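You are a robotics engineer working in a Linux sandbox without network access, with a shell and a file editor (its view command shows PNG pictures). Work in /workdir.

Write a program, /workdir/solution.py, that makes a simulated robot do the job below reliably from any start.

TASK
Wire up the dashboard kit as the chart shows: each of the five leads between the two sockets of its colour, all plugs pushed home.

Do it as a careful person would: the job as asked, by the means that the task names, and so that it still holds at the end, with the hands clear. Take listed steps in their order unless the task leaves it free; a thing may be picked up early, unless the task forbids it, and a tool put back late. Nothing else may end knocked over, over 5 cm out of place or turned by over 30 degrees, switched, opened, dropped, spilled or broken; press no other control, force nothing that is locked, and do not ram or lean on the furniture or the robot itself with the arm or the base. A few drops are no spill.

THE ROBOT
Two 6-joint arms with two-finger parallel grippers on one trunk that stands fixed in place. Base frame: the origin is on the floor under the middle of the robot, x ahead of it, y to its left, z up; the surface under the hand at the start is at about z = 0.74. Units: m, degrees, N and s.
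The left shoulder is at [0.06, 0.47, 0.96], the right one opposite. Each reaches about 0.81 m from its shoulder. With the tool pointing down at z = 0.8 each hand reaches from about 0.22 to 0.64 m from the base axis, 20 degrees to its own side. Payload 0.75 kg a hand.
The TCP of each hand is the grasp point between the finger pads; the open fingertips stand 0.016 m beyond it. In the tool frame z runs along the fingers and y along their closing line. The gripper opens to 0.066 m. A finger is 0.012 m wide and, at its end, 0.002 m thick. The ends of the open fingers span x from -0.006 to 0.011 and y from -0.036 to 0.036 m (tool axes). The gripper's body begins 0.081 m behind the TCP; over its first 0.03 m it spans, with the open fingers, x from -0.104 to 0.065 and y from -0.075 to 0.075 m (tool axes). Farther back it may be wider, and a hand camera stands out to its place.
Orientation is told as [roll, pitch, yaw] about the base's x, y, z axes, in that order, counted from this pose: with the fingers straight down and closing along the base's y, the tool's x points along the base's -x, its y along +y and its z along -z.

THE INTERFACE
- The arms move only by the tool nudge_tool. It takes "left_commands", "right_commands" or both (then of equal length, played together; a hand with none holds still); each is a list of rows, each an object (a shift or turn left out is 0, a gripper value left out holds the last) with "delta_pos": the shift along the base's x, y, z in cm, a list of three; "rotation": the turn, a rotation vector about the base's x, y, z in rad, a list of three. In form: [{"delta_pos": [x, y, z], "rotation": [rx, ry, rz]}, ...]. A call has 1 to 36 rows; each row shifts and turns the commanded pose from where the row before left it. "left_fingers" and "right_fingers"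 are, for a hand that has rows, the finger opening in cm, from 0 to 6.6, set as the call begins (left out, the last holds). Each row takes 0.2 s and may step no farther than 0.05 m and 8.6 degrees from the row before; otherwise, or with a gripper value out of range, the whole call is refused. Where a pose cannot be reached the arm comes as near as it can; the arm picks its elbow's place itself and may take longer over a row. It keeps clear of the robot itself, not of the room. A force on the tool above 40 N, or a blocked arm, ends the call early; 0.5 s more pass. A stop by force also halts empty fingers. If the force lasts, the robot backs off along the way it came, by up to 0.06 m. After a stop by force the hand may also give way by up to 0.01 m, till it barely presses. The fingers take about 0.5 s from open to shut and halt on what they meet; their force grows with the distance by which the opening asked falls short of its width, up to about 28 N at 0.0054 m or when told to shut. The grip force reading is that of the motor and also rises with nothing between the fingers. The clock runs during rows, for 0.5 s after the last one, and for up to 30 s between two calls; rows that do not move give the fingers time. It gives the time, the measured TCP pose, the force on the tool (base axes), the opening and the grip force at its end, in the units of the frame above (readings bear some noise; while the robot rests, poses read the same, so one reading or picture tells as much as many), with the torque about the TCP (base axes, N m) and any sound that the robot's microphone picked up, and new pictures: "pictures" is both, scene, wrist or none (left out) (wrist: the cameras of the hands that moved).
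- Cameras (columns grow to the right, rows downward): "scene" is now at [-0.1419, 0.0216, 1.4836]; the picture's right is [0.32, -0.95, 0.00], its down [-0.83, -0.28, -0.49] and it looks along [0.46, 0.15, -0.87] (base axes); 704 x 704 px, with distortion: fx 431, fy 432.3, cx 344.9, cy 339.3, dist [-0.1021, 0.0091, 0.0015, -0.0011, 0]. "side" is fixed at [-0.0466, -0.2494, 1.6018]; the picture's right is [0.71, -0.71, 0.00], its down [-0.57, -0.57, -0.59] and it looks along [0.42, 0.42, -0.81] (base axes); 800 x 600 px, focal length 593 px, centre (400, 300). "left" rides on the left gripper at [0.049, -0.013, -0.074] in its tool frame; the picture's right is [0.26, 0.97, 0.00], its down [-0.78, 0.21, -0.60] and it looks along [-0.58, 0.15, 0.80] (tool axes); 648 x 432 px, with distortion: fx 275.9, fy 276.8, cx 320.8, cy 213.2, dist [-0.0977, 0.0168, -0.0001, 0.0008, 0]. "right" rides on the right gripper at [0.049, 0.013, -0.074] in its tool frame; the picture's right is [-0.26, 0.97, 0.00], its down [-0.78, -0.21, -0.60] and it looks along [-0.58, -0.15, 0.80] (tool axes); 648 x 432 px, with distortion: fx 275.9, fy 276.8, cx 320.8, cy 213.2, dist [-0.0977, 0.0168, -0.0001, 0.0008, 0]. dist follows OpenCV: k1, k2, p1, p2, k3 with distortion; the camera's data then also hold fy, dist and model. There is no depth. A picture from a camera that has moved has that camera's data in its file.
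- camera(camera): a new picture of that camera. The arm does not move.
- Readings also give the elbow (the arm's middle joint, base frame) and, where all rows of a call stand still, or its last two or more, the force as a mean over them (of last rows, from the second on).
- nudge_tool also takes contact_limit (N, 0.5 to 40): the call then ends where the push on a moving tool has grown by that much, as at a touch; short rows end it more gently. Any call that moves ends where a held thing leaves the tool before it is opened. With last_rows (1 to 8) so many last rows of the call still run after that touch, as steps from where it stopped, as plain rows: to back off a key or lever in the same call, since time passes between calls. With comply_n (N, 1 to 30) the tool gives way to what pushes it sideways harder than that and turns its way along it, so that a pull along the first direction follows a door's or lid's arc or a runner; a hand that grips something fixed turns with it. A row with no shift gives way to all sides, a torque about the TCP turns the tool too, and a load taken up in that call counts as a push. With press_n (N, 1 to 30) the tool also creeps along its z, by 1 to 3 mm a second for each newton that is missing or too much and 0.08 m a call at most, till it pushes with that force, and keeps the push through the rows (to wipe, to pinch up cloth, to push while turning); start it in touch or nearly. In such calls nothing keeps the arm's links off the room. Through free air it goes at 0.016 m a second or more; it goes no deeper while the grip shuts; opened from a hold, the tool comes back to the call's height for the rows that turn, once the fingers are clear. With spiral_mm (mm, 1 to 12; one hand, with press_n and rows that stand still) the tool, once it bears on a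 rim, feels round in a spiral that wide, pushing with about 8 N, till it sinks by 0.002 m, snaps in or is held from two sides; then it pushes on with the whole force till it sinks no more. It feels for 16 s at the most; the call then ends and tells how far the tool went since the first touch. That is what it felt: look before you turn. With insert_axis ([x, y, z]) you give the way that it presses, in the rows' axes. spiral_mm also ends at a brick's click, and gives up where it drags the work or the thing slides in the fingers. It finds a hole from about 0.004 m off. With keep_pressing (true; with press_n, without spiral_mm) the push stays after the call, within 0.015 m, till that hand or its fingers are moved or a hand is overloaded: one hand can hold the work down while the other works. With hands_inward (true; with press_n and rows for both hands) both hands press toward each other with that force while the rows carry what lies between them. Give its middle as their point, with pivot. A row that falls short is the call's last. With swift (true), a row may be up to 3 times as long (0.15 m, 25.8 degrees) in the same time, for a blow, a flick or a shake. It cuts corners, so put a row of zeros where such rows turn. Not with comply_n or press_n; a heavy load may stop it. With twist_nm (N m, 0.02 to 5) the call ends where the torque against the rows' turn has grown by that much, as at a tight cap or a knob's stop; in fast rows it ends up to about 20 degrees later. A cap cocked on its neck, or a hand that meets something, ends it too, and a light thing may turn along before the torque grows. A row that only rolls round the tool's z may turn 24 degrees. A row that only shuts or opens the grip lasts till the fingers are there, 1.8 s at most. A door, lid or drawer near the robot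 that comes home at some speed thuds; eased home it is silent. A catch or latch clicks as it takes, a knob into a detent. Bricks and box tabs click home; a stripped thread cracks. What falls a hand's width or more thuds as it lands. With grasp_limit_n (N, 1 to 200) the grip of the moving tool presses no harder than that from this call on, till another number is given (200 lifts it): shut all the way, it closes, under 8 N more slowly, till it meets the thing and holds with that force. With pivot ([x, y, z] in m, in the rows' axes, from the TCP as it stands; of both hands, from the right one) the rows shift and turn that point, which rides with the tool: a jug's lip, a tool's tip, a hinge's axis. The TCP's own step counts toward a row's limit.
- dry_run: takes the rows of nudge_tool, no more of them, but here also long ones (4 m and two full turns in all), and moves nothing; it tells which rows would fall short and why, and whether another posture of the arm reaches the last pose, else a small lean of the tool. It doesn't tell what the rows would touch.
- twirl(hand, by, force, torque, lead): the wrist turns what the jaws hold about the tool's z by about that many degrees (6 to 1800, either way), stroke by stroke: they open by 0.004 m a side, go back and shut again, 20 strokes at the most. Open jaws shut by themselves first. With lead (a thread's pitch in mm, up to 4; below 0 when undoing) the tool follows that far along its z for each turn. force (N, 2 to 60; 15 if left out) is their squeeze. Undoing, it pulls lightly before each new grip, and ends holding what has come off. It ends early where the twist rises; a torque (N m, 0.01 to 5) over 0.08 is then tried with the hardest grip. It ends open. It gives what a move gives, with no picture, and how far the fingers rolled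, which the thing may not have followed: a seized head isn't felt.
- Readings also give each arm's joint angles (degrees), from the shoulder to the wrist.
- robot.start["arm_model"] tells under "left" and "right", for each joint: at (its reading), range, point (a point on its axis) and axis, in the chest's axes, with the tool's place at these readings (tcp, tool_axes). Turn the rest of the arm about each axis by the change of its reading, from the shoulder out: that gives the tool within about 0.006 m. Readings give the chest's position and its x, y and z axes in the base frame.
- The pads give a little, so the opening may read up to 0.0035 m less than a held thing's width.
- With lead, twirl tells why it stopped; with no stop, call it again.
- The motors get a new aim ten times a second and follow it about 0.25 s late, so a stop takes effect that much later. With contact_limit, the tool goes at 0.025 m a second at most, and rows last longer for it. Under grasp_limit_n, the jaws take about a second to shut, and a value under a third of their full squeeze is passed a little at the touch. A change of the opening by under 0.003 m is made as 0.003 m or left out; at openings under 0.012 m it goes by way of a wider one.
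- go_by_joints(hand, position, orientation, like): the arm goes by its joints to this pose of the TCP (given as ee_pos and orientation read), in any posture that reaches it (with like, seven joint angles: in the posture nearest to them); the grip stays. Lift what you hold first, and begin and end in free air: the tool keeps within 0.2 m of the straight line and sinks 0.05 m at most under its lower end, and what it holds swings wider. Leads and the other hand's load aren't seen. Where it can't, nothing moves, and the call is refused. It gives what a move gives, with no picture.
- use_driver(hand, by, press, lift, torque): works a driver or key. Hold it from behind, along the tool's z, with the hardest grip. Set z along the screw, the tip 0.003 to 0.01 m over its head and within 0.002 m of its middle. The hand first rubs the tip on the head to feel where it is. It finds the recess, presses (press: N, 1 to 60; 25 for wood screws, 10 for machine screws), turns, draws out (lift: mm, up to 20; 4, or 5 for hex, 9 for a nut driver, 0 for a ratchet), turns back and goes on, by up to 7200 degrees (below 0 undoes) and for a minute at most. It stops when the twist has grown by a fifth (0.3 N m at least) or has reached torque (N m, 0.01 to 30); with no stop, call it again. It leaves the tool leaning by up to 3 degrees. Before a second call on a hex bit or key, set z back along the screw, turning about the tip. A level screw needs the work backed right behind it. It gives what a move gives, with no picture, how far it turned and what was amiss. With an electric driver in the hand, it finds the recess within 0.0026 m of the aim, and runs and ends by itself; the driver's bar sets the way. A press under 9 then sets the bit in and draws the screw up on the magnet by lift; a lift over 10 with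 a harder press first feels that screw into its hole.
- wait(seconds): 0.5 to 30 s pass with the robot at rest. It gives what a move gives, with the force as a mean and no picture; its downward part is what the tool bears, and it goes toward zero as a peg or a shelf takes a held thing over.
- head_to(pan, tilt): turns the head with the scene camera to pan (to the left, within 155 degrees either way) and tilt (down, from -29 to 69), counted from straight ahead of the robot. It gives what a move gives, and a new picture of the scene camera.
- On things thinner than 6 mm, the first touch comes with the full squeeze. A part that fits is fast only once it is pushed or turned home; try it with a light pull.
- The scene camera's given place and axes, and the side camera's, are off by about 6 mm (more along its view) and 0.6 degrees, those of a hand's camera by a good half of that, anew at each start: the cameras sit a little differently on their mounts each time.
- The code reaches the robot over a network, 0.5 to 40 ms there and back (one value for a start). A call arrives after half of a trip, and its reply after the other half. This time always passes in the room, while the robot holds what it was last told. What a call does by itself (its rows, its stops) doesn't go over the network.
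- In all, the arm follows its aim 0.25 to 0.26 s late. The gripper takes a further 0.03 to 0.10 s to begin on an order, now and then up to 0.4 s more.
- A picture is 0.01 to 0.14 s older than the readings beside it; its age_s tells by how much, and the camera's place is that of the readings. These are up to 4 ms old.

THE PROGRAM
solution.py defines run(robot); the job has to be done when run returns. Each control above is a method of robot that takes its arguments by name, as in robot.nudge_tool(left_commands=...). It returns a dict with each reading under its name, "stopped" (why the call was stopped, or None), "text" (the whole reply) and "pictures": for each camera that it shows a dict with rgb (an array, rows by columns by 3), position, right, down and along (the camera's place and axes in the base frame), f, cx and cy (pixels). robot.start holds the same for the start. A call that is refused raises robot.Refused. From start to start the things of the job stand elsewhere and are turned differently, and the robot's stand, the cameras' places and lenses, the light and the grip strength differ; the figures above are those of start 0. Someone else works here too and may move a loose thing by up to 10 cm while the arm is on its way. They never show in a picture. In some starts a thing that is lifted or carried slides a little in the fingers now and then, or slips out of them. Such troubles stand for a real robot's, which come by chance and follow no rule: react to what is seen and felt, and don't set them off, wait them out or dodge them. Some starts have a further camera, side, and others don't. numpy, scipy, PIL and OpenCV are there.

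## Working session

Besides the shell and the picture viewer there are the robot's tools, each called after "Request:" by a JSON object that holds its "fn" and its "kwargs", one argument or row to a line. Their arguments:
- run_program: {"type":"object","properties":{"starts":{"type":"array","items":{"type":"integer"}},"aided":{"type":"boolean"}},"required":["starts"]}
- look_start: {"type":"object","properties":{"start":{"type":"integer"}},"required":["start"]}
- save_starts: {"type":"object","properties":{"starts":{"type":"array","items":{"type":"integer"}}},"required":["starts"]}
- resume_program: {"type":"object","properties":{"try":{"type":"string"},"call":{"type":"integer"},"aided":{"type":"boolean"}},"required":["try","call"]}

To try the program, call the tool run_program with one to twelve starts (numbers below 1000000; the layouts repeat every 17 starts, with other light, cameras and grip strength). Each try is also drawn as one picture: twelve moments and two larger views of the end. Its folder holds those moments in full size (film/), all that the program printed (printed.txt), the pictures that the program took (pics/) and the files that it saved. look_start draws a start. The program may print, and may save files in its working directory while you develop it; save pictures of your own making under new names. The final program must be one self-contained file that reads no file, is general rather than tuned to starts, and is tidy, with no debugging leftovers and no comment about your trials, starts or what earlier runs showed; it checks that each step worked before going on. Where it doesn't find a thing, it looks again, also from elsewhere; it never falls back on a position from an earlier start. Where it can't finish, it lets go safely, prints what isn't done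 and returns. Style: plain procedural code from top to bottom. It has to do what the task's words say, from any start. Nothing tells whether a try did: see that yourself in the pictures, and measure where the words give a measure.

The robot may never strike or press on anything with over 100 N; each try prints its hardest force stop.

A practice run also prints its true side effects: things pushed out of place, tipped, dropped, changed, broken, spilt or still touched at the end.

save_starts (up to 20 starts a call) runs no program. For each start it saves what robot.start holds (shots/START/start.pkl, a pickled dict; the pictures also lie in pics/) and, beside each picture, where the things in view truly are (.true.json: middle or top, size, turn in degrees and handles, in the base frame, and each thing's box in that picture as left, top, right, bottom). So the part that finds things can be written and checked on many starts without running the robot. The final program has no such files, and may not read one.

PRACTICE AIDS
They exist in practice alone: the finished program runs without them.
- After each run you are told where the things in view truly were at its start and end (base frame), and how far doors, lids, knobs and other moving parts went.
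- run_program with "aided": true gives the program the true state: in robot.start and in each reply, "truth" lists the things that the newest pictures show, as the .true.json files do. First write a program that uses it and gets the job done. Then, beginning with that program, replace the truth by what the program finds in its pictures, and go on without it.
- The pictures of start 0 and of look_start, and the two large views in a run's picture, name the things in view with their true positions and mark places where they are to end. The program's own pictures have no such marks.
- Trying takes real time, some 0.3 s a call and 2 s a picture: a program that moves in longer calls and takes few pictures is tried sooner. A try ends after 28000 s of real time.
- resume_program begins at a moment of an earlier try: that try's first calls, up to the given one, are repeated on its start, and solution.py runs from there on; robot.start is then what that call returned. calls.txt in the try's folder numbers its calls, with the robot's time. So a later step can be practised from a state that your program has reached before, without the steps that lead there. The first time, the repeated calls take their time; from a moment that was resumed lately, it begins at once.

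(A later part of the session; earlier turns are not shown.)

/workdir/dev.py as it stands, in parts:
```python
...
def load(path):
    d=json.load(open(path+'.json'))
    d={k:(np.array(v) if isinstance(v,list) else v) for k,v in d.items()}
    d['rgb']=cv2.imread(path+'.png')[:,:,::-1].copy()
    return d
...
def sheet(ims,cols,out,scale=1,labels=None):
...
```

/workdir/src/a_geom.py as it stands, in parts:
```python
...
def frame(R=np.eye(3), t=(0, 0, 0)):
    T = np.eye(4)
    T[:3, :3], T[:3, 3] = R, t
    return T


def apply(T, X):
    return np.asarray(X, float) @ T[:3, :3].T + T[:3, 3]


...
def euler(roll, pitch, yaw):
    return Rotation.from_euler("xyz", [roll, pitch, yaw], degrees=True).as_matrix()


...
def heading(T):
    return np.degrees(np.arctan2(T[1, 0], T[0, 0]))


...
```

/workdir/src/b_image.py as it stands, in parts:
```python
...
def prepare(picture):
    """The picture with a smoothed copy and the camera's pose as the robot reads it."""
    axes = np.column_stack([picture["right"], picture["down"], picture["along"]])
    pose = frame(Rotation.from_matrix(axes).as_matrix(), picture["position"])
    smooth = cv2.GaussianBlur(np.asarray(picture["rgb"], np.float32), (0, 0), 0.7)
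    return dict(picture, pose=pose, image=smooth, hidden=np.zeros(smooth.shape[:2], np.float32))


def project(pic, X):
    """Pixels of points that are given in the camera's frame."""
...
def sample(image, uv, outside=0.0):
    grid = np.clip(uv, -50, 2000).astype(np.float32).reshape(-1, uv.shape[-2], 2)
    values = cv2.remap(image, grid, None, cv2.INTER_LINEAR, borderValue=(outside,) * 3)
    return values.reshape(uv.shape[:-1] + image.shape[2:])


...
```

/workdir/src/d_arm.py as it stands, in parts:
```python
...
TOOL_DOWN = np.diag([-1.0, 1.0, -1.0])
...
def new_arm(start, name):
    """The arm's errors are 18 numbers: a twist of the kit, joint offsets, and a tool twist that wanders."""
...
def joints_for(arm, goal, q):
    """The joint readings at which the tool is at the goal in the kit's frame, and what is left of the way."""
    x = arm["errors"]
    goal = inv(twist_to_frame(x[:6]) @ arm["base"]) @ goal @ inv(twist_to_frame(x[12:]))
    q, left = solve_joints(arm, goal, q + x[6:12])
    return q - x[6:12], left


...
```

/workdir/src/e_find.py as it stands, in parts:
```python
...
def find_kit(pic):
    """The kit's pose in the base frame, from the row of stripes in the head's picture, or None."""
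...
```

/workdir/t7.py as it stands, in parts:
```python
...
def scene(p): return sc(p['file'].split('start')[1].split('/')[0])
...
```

View /workdir/tmp/k5.png

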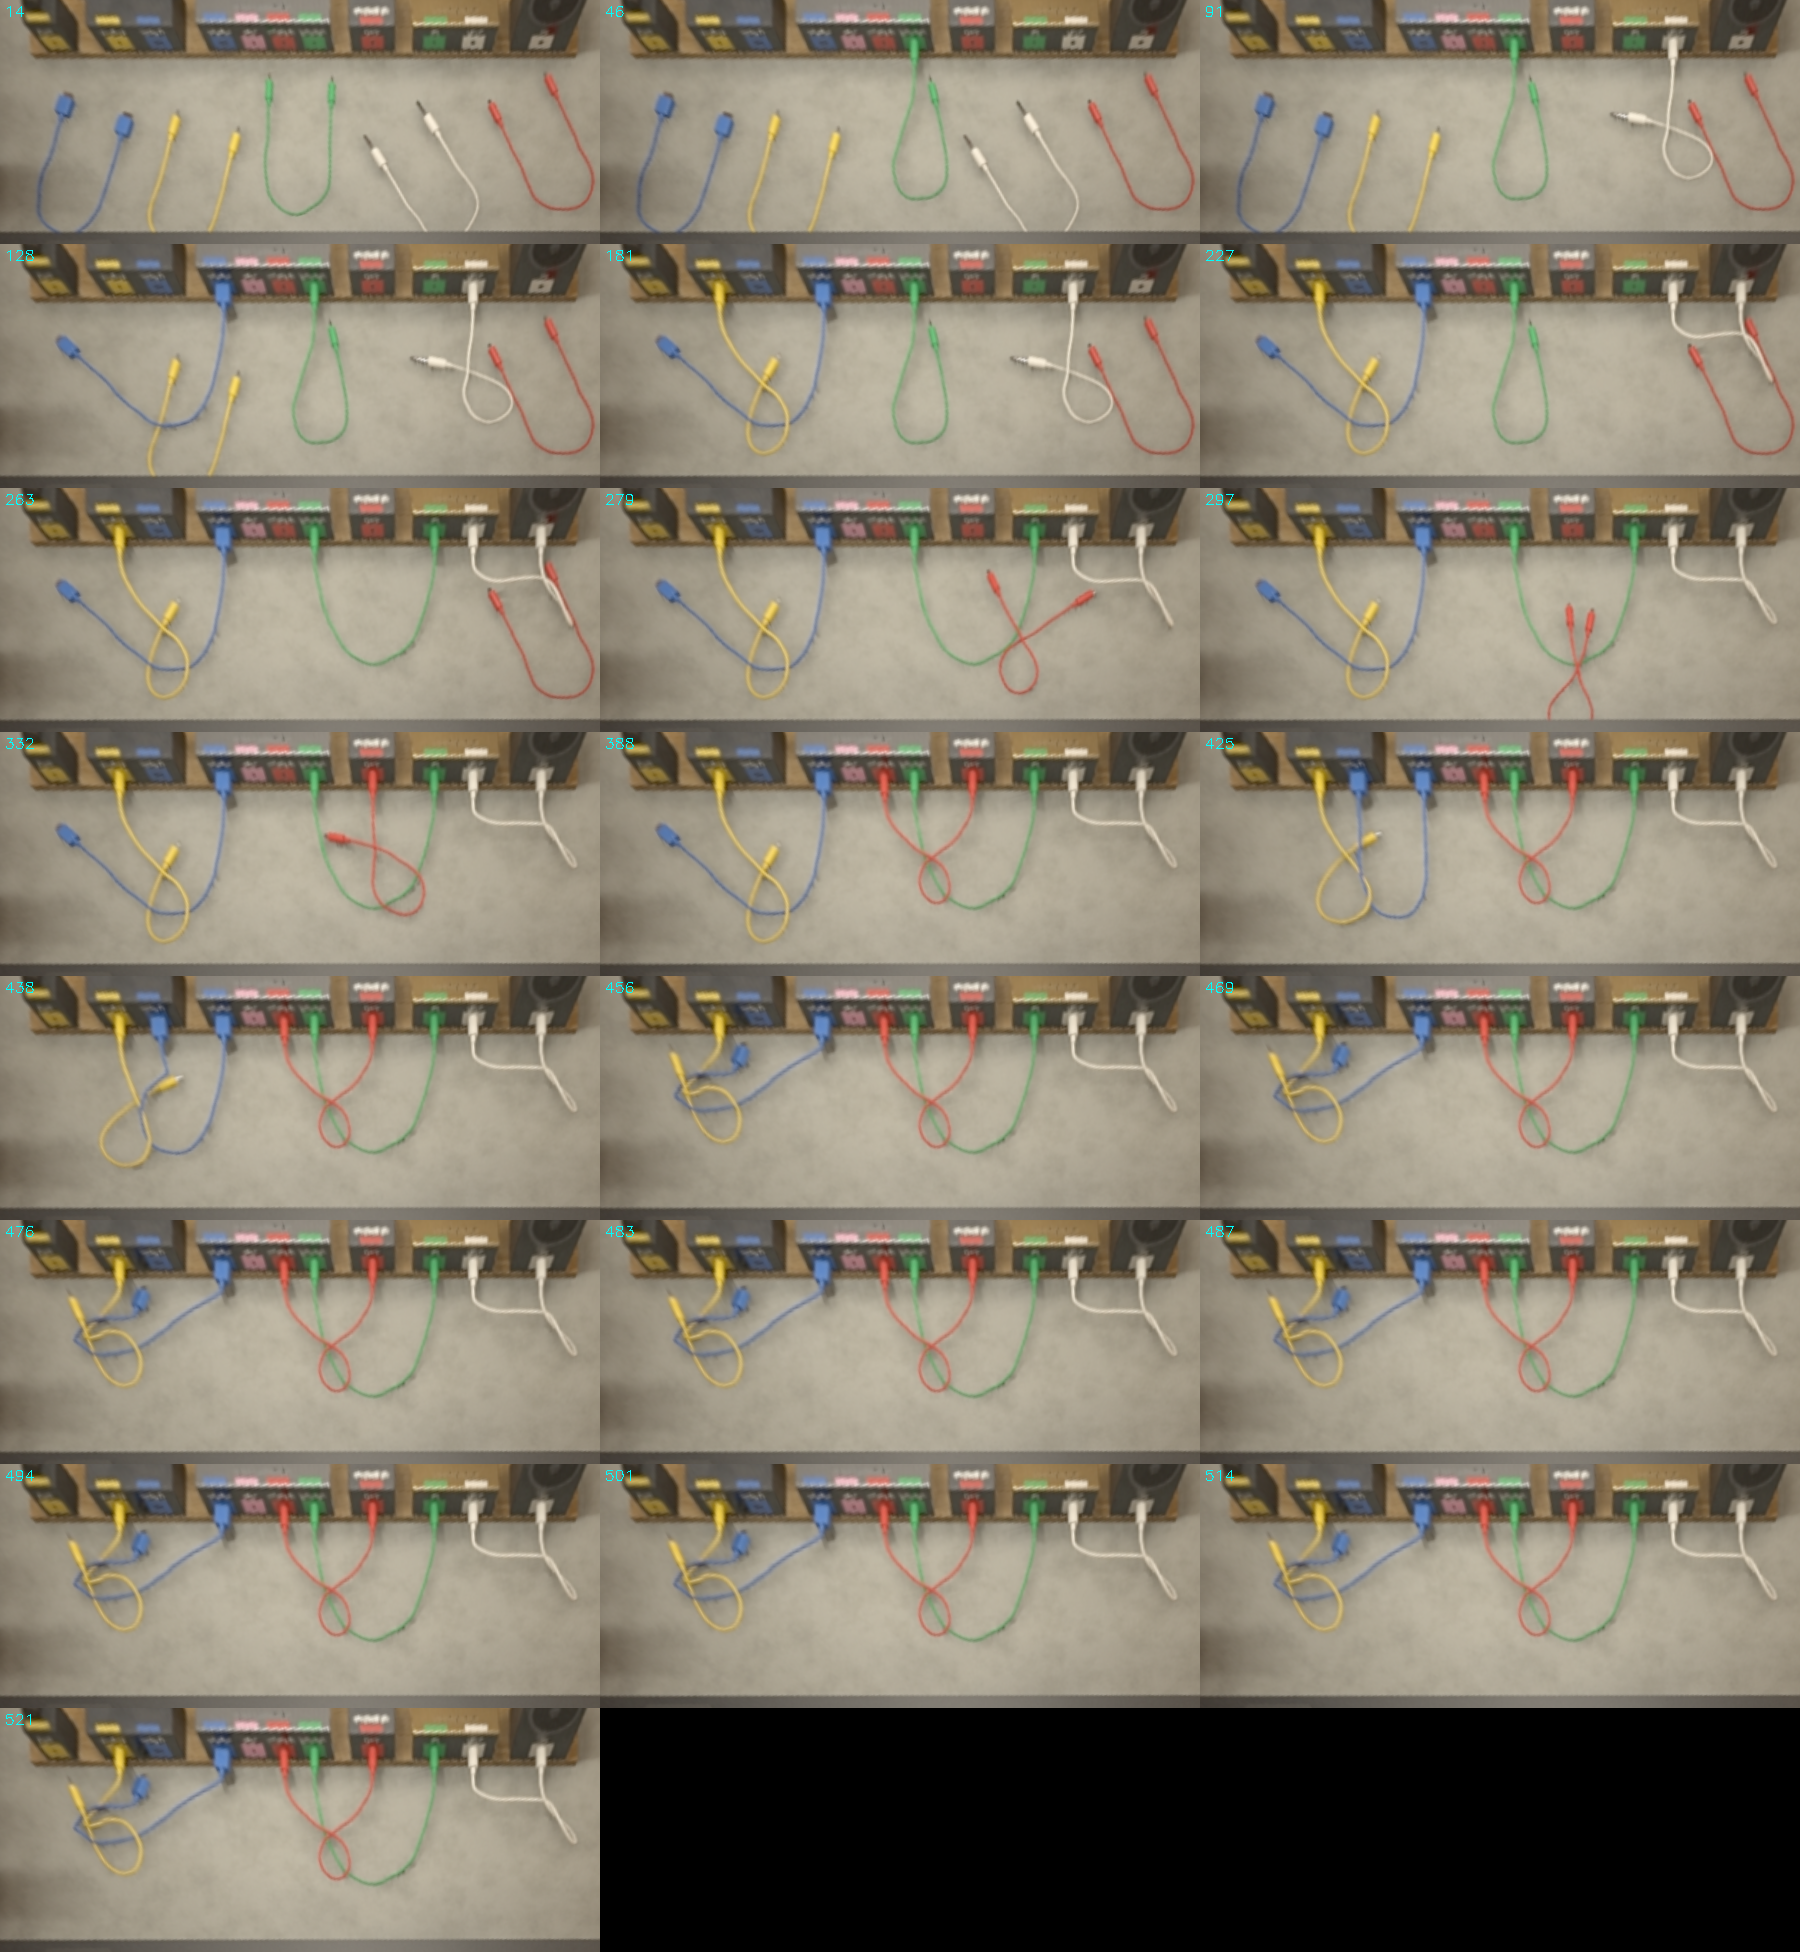

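View /workdir/tmp/k8.png

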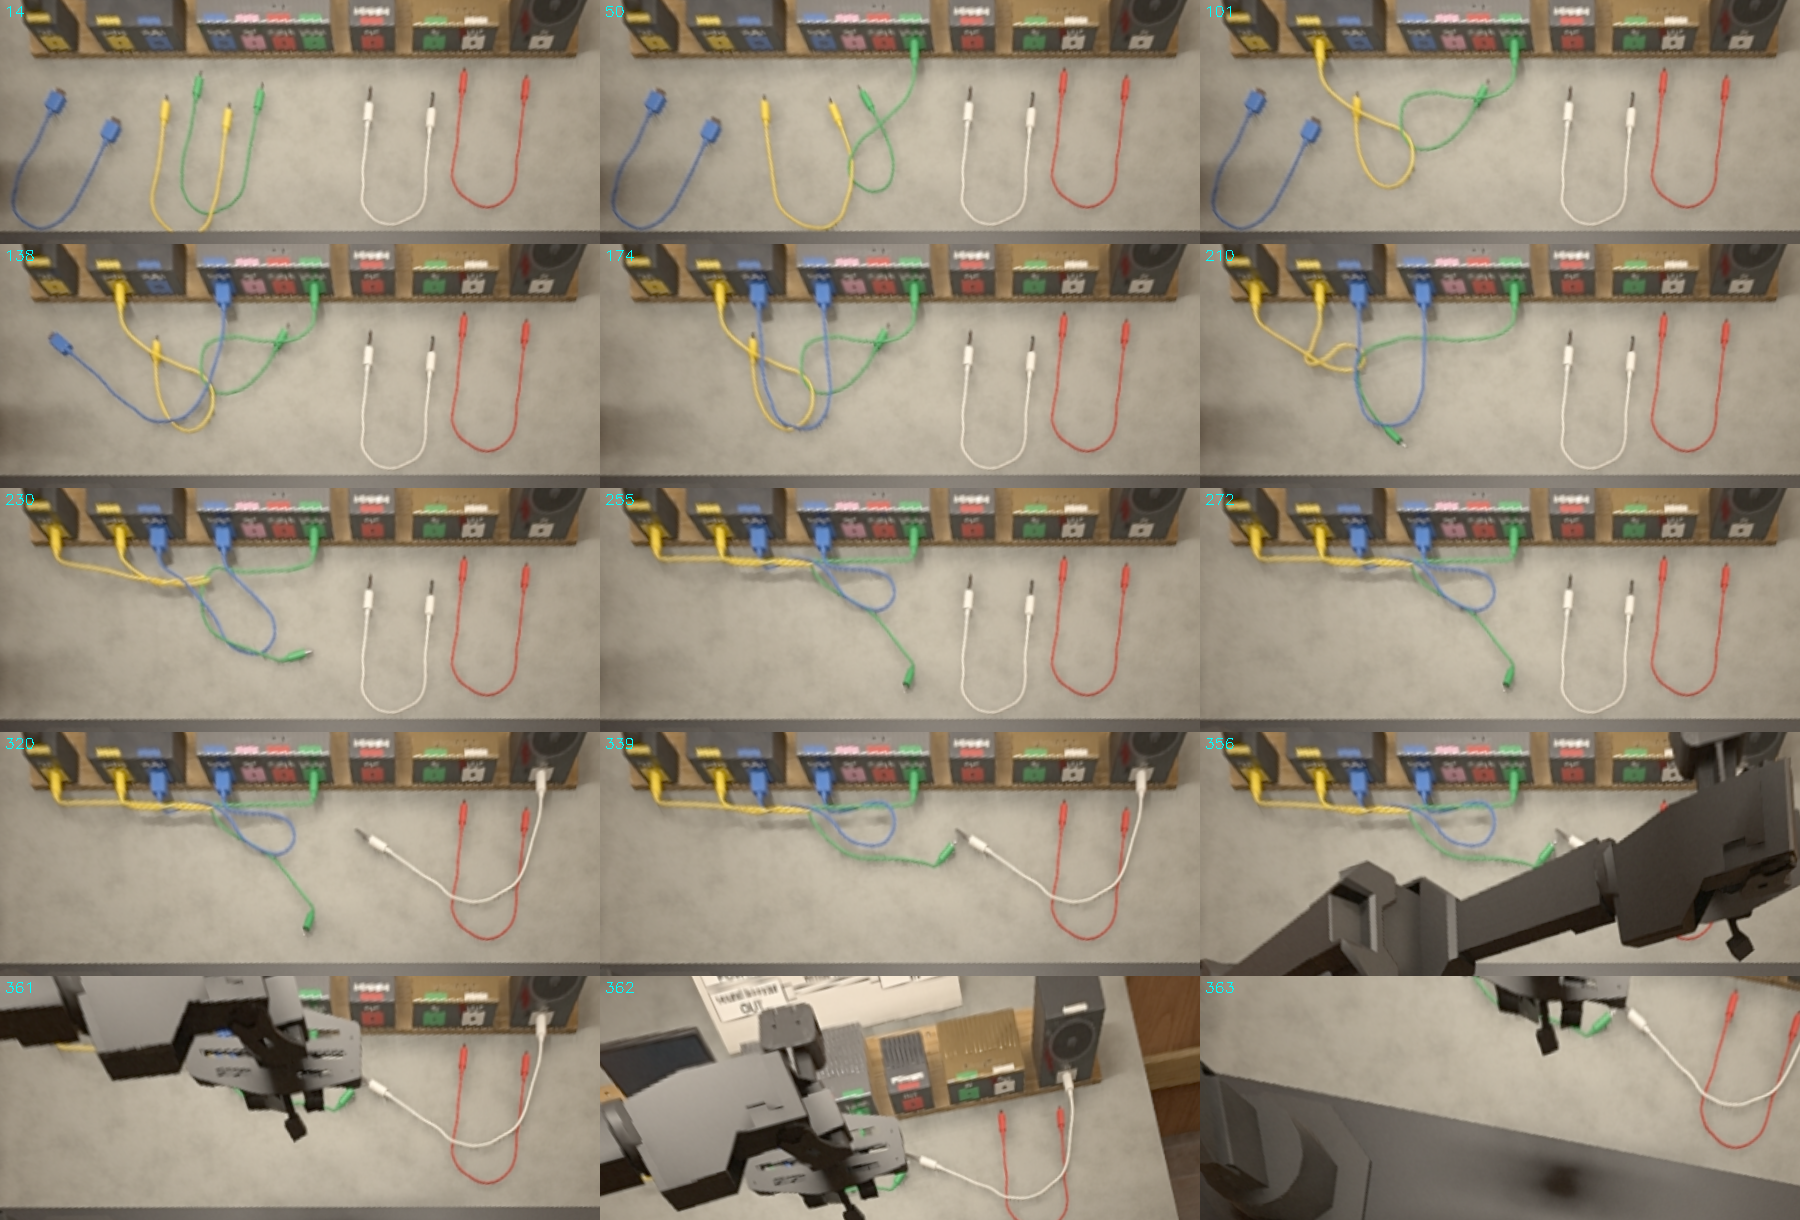

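View /workdir/tmp/k0.png

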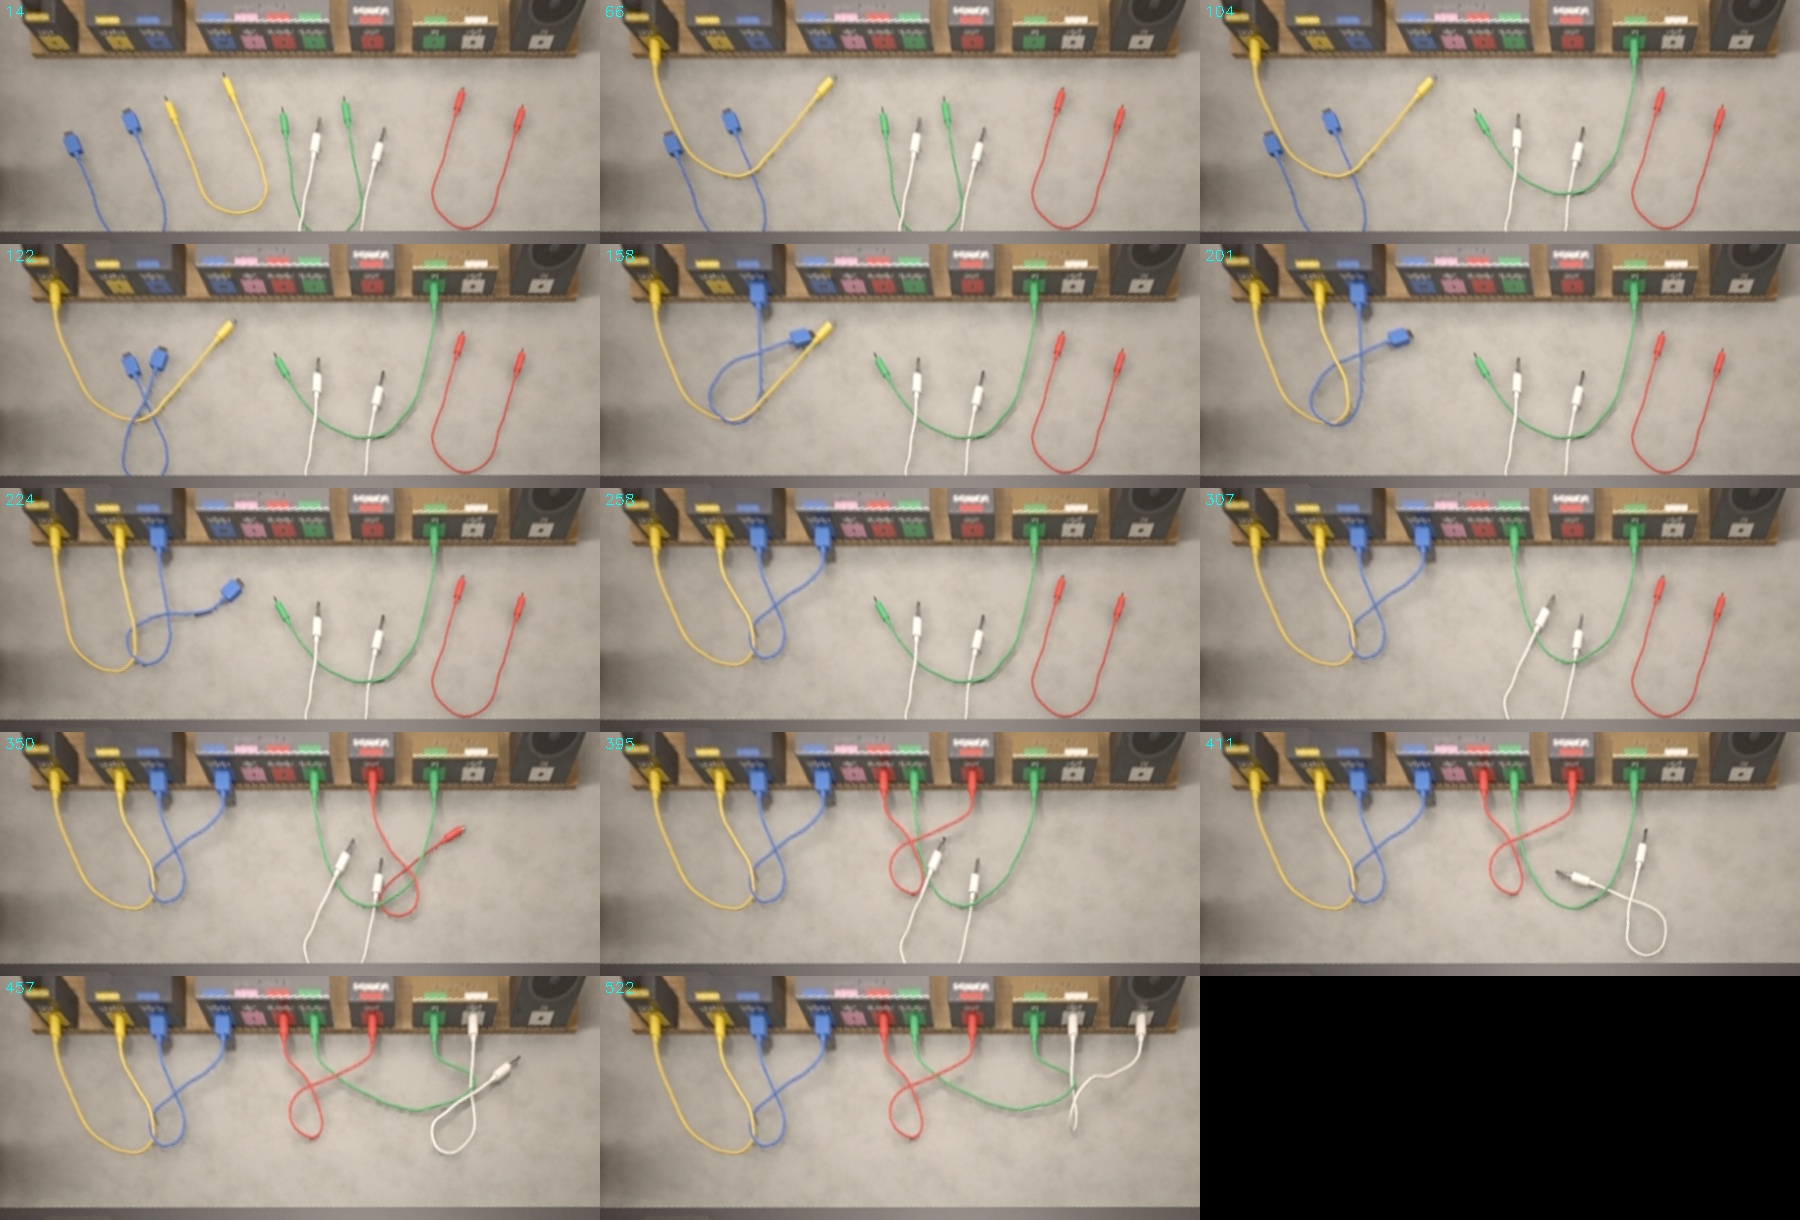

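```bash
cd /workdir && ls shots | tr '\n' ' '; ls shots/0 shots/0/pics; cat > tmp/lay.py <<'E'
from lib import *
ims=[];lab=[]
for s in range(17):
    p=prepare(dev.load(glob.glob(f'shots/{s}/pics/*scene.png')[0][:-4]));k=find_kit(p)
    xs,ys=np.arange(0.03,-0.36,-.0021),np.arange(.62,-.64,-.0021)
    g=np.stack(np.broadcast_arrays(xs[:,None],ys[None,:],0.003),-1)
    ims.append(((sample(p['rgb'].astype(np.float32),project(p,apply(p['kit'],g)))/255)**.7*255).astype(np.uint8));lab.append(s)
    print(s,k[:2,3],heading(k))
dev.sheet(ims,3,'tmp/k.png',labels=lab)
E
./py tmp/lay.py; python -c "
import json,glob
d=json.load(open(glob.glob('shots/0/pics/*scene.true.json')[0]))
for t in (d if isinstance(d,list) else d['things']): print(t)" | cut -c1-260
```

```text
0 1 10 11 12 13 14 15 16 2 3 4 5 6 7 8 9 shots/0:
pics
start.pkl

shots/0/pics:
000_left.json
000_left.png
000_left.true.json
000_right.json
000_right.png
000_right.true.json
000_scene.json
000_scene.png
000_scene.true.json
000_side.json
000_side.png
000_side.true.json
0 [0.5  0.21] 0.06300713392580275
1 [0.5  0.19] -0.23680667345991468
2 [0.5 0.2] 0.8253703723407321
3 [0.5 0.2] -0.6878923040205205
4 [0.5 0.2] -0.029298058442315696
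5 [0.51 0.2 ] -0.7091857448329034
6 [0.5  0.19] -0.3577929421153724
7 [0.48 0.21] 0.14950931179427415
8 [0.5 0.2] -0.0650365459563289
9 [0.5 0.2] 0.0688395055000971
10 [0.48 0.19] 0.03809317098152294
11 [0.5 0.2] 0.0039576418038387955
12 [0.49 0.2 ] -0.1438502388783395
13 [0.5 0.2] 0.12851749063435777
14 [0.49 0.2 ] 0.05014554058993468
15 [0.5  0.21] 0.4310250288716224
16 [0.5 0.2] 0.12853486839576442
{'name': 'yellow patch lead', 'centre': [0.32, 0.296, 0.743], 'corners': [[0.257, 0.312, 0.742], [0.276, 0.238, 0.742], [0.426, 0.285, 0.746], [0.388, 0.378, 0.746]], 'top_z': 0.746, 'box': [261, 256, 314, 323]}
{'name': 'yellow lead plug', 'centre': [0.411, 0.387, 0.746], 'size': [0.012, 0.012, 0.052], 'yaw': -68.0, 'tilt': 90, 'foot_top_z': [0.74, 0.752], 'box': [263, 241, 269, 258]}
{'name': 'yellow lead plug', 'centre': [0.448, 0.294, 0.746], 'size': [0.012, 0.012, 0.052], 'yaw': -68.0, 'tilt': 90, 'foot_top_z': [0.74, 0.752], 'box': [308, 238, 313, 256]}
{'name': 'blue patch lead', 'centre': [0.265, 0.455, 0.743], 'corners': [[0.193, 0.461, 0.742], [0.213, 0.404, 0.742], [0.371, 0.442, 0.746], [0.335, 0.535, 0.746]], 'top_z': 0.746, 'box': [184, 257, 237, 317]}
{'name': 'blue lead plug', 'centre': [0.355, 0.543, 0.746], 'size': [0.021, 0.012, 0.047], 'yaw': -69.0, 'tilt': 90, 'foot_top_z': [0.74, 0.752], 'box': [187, 243, 199, 261]}
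{'name': 'blue lead plug', 'centre': [0.391, 0.45, 0.746], 'size': [0.021, 0.012, 0.047], 'yaw': -69.0, 'tilt': 90, 'foot_top_z': [0.74, 0.752], 'box': [231, 241, 242, 258]}
{'name': 'green patch lead', 'centre': [0.283, 0.139, 0.743], 'corners': [[0.218, 0.163, 0.742], [0.235, 0.093, 0.742], [0.386, 0.103, 0.746], [0.368, 0.203, 0.746]], 'top_z': 0.746, 'box': [327, 285, 386, 357]}
{'name': 'green lead plug', 'centre': [0.391, 0.206, 0.746], 'size': [0.012, 0.012, 0.052], 'yaw': -83.0, 'tilt': 90, 'foot_top_z': [0.74, 0.752], 'box': [336, 267, 344, 286]}
{'name': 'green lead plug', 'centre': [0.409, 0.107, 0.746], 'size': [0.012, 0.012, 0.052], 'yaw': -81.0, 'tilt': 90, 'foot_top_z': [0.74, 0.752], 'box': [383, 272, 390, 292]}
{'name': 'red patch lead', 'centre': [0.3, -0.089, 0.743], 'corners': [[0.229, -0.102, 0.742], [0.377, -0.164, 0.746], [0.405, -0.068, 0.746], [0.256, -0.037, 0.742]], 'top_z': 0.746, 'box': [435, 305, 511, 387]}
{'name': 'red lead plug', 'centre': [0.426, -0.074, 0.746], 'size': [0.012, 0.012, 0.048], 'yaw': -106.0, 'tilt': 90, 'foot_top_z': [0.74, 0.752], 'box': [465, 290, 478, 307]}
{'name': 'red lead plug', 'centre': [0.397, -0.17, 0.746], 'size': [0.012, 0.012, 0.048], 'yaw': -106.0, 'tilt': 90, 'foot_top_z': [0.74, 0.752], 'box': [510, 313, 521, 331]}
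{'name': 'white patch lead', 'centre': [0.245, 0.129, 0.744], 'corners': [[0.193, 0.101, 0.742], [0.32, 0.063, 0.747], [0.335, 0.16, 0.747], [0.199, 0.173, 0.745]], 'top_z': 0.747, 'box': [323, 302, 397, 360]}
{'name': 'white lead plug', 'centre': [0.366, 0.154, 0.747], 'size': [0.014, 0.014, 0.068], 'yaw': -100.0, 'tilt': 90, 'foot_top_z': [0.739, 0.755], 'box': [351, 279, 368, 303]}
{'name': 'white lead plug', 'centre': [0.351, 0.054, 0.747], 'size': [0.014, 0.014, 0.068], 'yaw': -106.0, 'tilt': 90, 'foot_top_z': [0.74, 0.754], 'box': [395, 297, 413, 321]}
{'name': 'wiring chart', 'centre': [0.769, 0.078, 0.873], 'size': [0.42, 0.193, 0.265], 'yaw': -90.0, 'tilt': 0, 'foot_top_z': [0.74, 1.005], 'box': [346, 49, 565, 225]}
```

View /workdir/tmp/k.png

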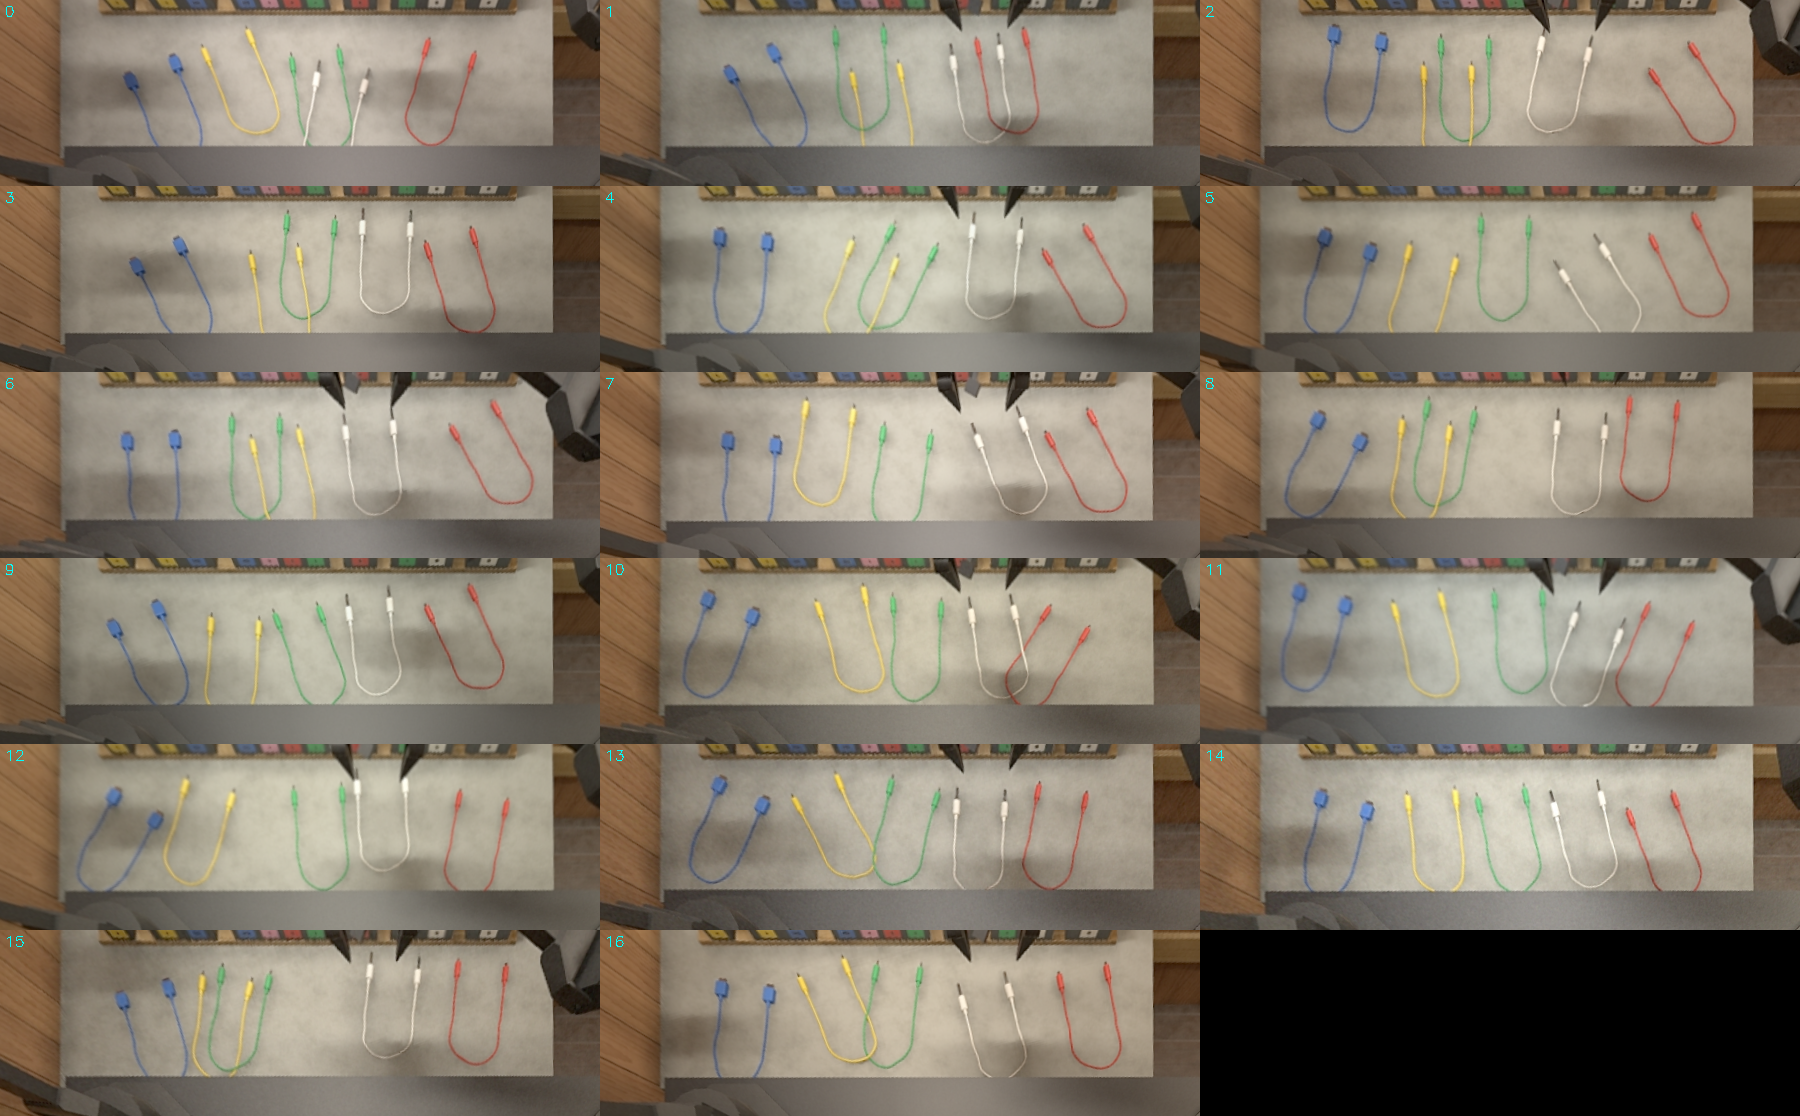

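```bash
cd /workdir && cat > tmp/lay.py <<'E'
from lib import *
ims=[];lab=[]
def at(px,py): return 0.03-(py%186)*.0021,0.62-(px%600)*.0021
for s,px,py in [(0,303,140),(0,350,128),(1,861,128),(1,1006,128),(2,1471,139),(3,307,316),(4,872,326),(6,266,513),(8,1440,503),(10,1020,652),(10,1012,695),(15,236,1068),(16,868,1000),(16,868,1054),(13,875,860)]:
    p=prepare(dev.load(glob.glob(f'shots/{s}/pics/*scene.png')[0][:-4]));k=find_kit(p)
    x,y=at(px,py)
    xs,ys=np.arange(x+.03,x-.03,-.0003),np.arange(y+.03,y-.03,-.0003)
    g=np.stack(np.broadcast_arrays(xs[:,None],ys[None,:],0.003),-1)
    uv=project(p,apply(p['kit'],g)).astype(np.float32)
    ims.append(((cv2.remap(p['rgb'],uv,None,cv2.INTER_CUBIC)/255)**.7*255).astype(np.uint8));lab.append(s)
dev.sheet(ims,5,'tmp/k.png',labels=lab)
E
./py tmp/lay.py
```

```text
(no output)
```

View /workdir/tmp/k.png

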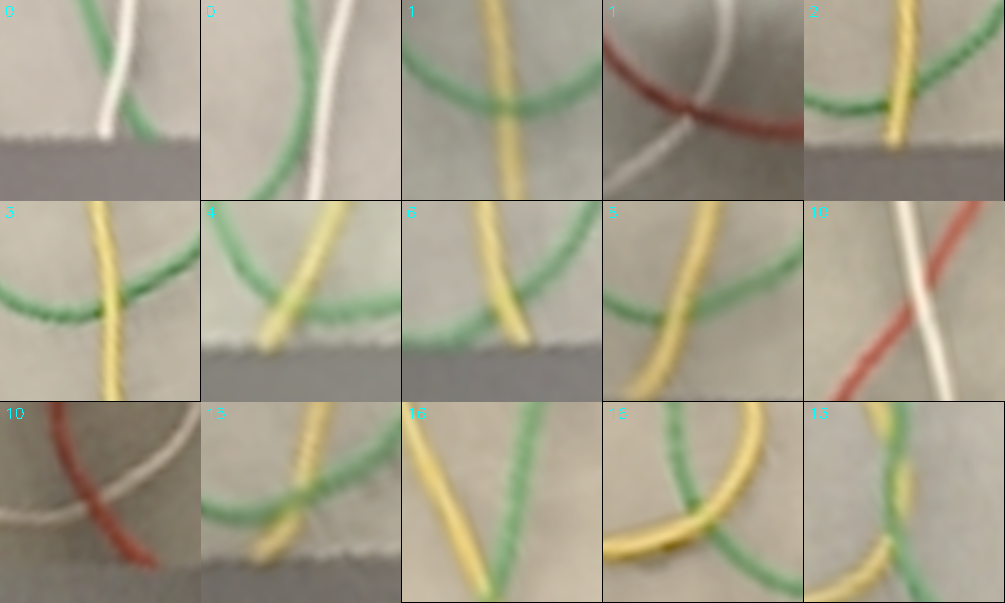

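```bash
cd /workdir && cat > tmp/hang.py <<'E'
from lib import *
st=pickle.load(open('shots/0/start.pkl','rb'))
for name in ('left','right'):
    arm=new_arm(st,name);arm['base']=inv(frame(t=[0.498,0.2,0.74]))
    if name=='left': print(np.degrees(arm['limits']).T, arm['points'])
    sh=apply(arm['base'],arm['points'][0])
    for x in (-0.07,-0.2):
      for tilt in (45,60):
        for y in ((0.4,0.25,0.1,-0.1,-0.2,-0.3) if name=='left' else (-0.45,-0.3,-0.2,-0.1)):
            yaw=np.degrees(np.arctan2(y-sh[1],x-sh[0]))
            T=frame(euler(0,-tilt,yaw)@TOOL_DOWN,[x,y,0.5])
            q,l=joints_for(arm,T,np.array([np.radians(yaw),0,1.2,0,1.0,0]))
            print(name,x,tilt,y,np.degrees(q).round(),round(l,4))
E
./py tmp/hang.py; cat runs/010_start2/printed.txt | tail; python - <<'E'
import pickle
for s in range(17):
    st=pickle.load(open(f'/workdir/shots/{s}/start.pkl','rb'));print(s,'side' in st['pictures'],end='; ')
E
```

```text
[[-175. -104.    2. -175. -105. -175.]
 [ 175.   70.  178.  175.  126.  175.]] [[0.06 0.47 0.91]
 [0.06 0.47 0.96]
 [0.07 0.47 1.27]
 [0.26 0.44 1.25]
 [0.36 0.42 1.24]
 [0.36 0.42 1.13]]
left -0.07 45 0.4 [-19. -16.  83.   0.  68.  -0.] 0.0
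left -0.07 45 0.25 [  3. -20.  87.   0.  68.  -0.] 0.0
left -0.07 45 0.1 [ 25. -14.  81.   0.  68.  -0.] 0.0
left -0.07 45 -0.1 [45. 11. 52.  0. 72. -0.] 0.0
left -0.07 45 -0.2 [52. 42. -0.  0. 94. -0.] 0.0149
left -0.07 45 -0.3 [57. 37. 18. -1. 79.  0.] 0.0782
left -0.07 60 0.4 [-19. -25.  99.   0.  46.  -0.] 0.0
left -0.07 60 0.25 [  3. -29. 102.   0.  47.  -0.] 0.0
left -0.07 60 0.1 [ 25. -22.  97.   0.  45.  -0.] 0.0
left -0.07 60 -0.1 [45.  0. 74.  0. 46. -0.] 0.0
left -0.07 60 -0.2 [52. 17. 51.  0. 52. -0.] 0.0
left -0.07 60 -0.3 [57. 44.  6.  0. 70. -0.] 0.0282
left -0.2 45 0.4 [-29. -37.  98.   0.  74.  -0.] 0.0
left -0.2 45 0.25 [  5. -42. 100.   0.  77.  -0.] 0.0
left -0.2 45 0.1 [ 36. -33.  96.   0.  72.  -0.] 0.0
left -0.2 45 -0.1 [57. -7. 74.  0. 68. -0.] 0.0
left -0.2 45 -0.2 [63. 12. 50.  0. 73. -0.] 0.0
left -0.2 45 -0.3 [67. 33. 20.  0. 82. -0.] 0.0307
left -0.2 60 0.4 [-29. -46. 110.   0.  55.  -0.] 0.0
left -0.2 60 0.25 [  5. -51. 112.   0.  59.  -0.] 0.0
left -0.2 60 0.1 [ 36. -42. 109.   0.  53.  -0.] 0.0
left -0.2 60 -0.1 [ 57. -16.  91.   0.  45.  -0.] 0.0
left -0.2 60 -0.2 [63.  1. 73.  0. 46. -0.] 0.0
left -0.2 60 -0.3 [67. 23. 41.  0. 55. -0.] 0.0
right -0.07 45 -0.45 [31. -9. 77.  0. 68. -0.] 0.0
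right -0.07 45 -0.3 [45. 11. 52.  0. 72. -0.] 0.0
right -0.07 45 -0.2 [52. 31. 22.  0. 82. -0.] 0.0149
right -0.07 45 -0.1 [57. 41. 11.  0. 82. -0.] 0.0799
right -0.07 60 -0.45 [ 31. -18.  93.   0.  45.  -0.] 0.0
right -0.07 60 -0.3 [45.  0. 74.  0. 46. -0.] 0.0
right -0.07 60 -0.2 [52. 17. 51.  0. 52. -0.] 0.0
right -0.07 60 -0.1 [57. 38. 19.  0. 63. -0.] 0.0273
right -0.2 45 -0.45 [ 43. -28.  93.   0.  70.  -0.] 0.0
right -0.2 45 -0.3 [57. -7. 74.  0. 68. -0.] 0.0
right -0.2 45 -0.2 [63. 12. 50.  0. 73. -0.] 0.0
right -0.2 45 -0.1 [67. 33. 19.  0. 83. -0.] 0.0309
right -0.2 60 -0.45 [ 43. -36. 106.   0.  50.  -0.] 0.0
right -0.2 60 -0.3 [ 57. -16.  91.   0.  45.  -0.] 0.0
right -0.2 60 -0.2 [63.  1. 73.  0. 46. -0.] 0.0
right -0.2 60 -0.1 [67. 23. 41.  0. 55. -0.] 0.0
filled [('blue', 0.193), ('green', -0.047), ('blue', 0.093), ('green', -0.232), ('yellow', 0.253), ('white', -0.292), ('red', -0.137), ('white', -0.397)]
0 True; 1 True; 2 True; 3 True; 4 True; 5 True; 6 True; 7 True; 8 True; 9 True; 10 True; 11 True; 12 True; 13 True; 14 True; 15 True; 16 True; 
```

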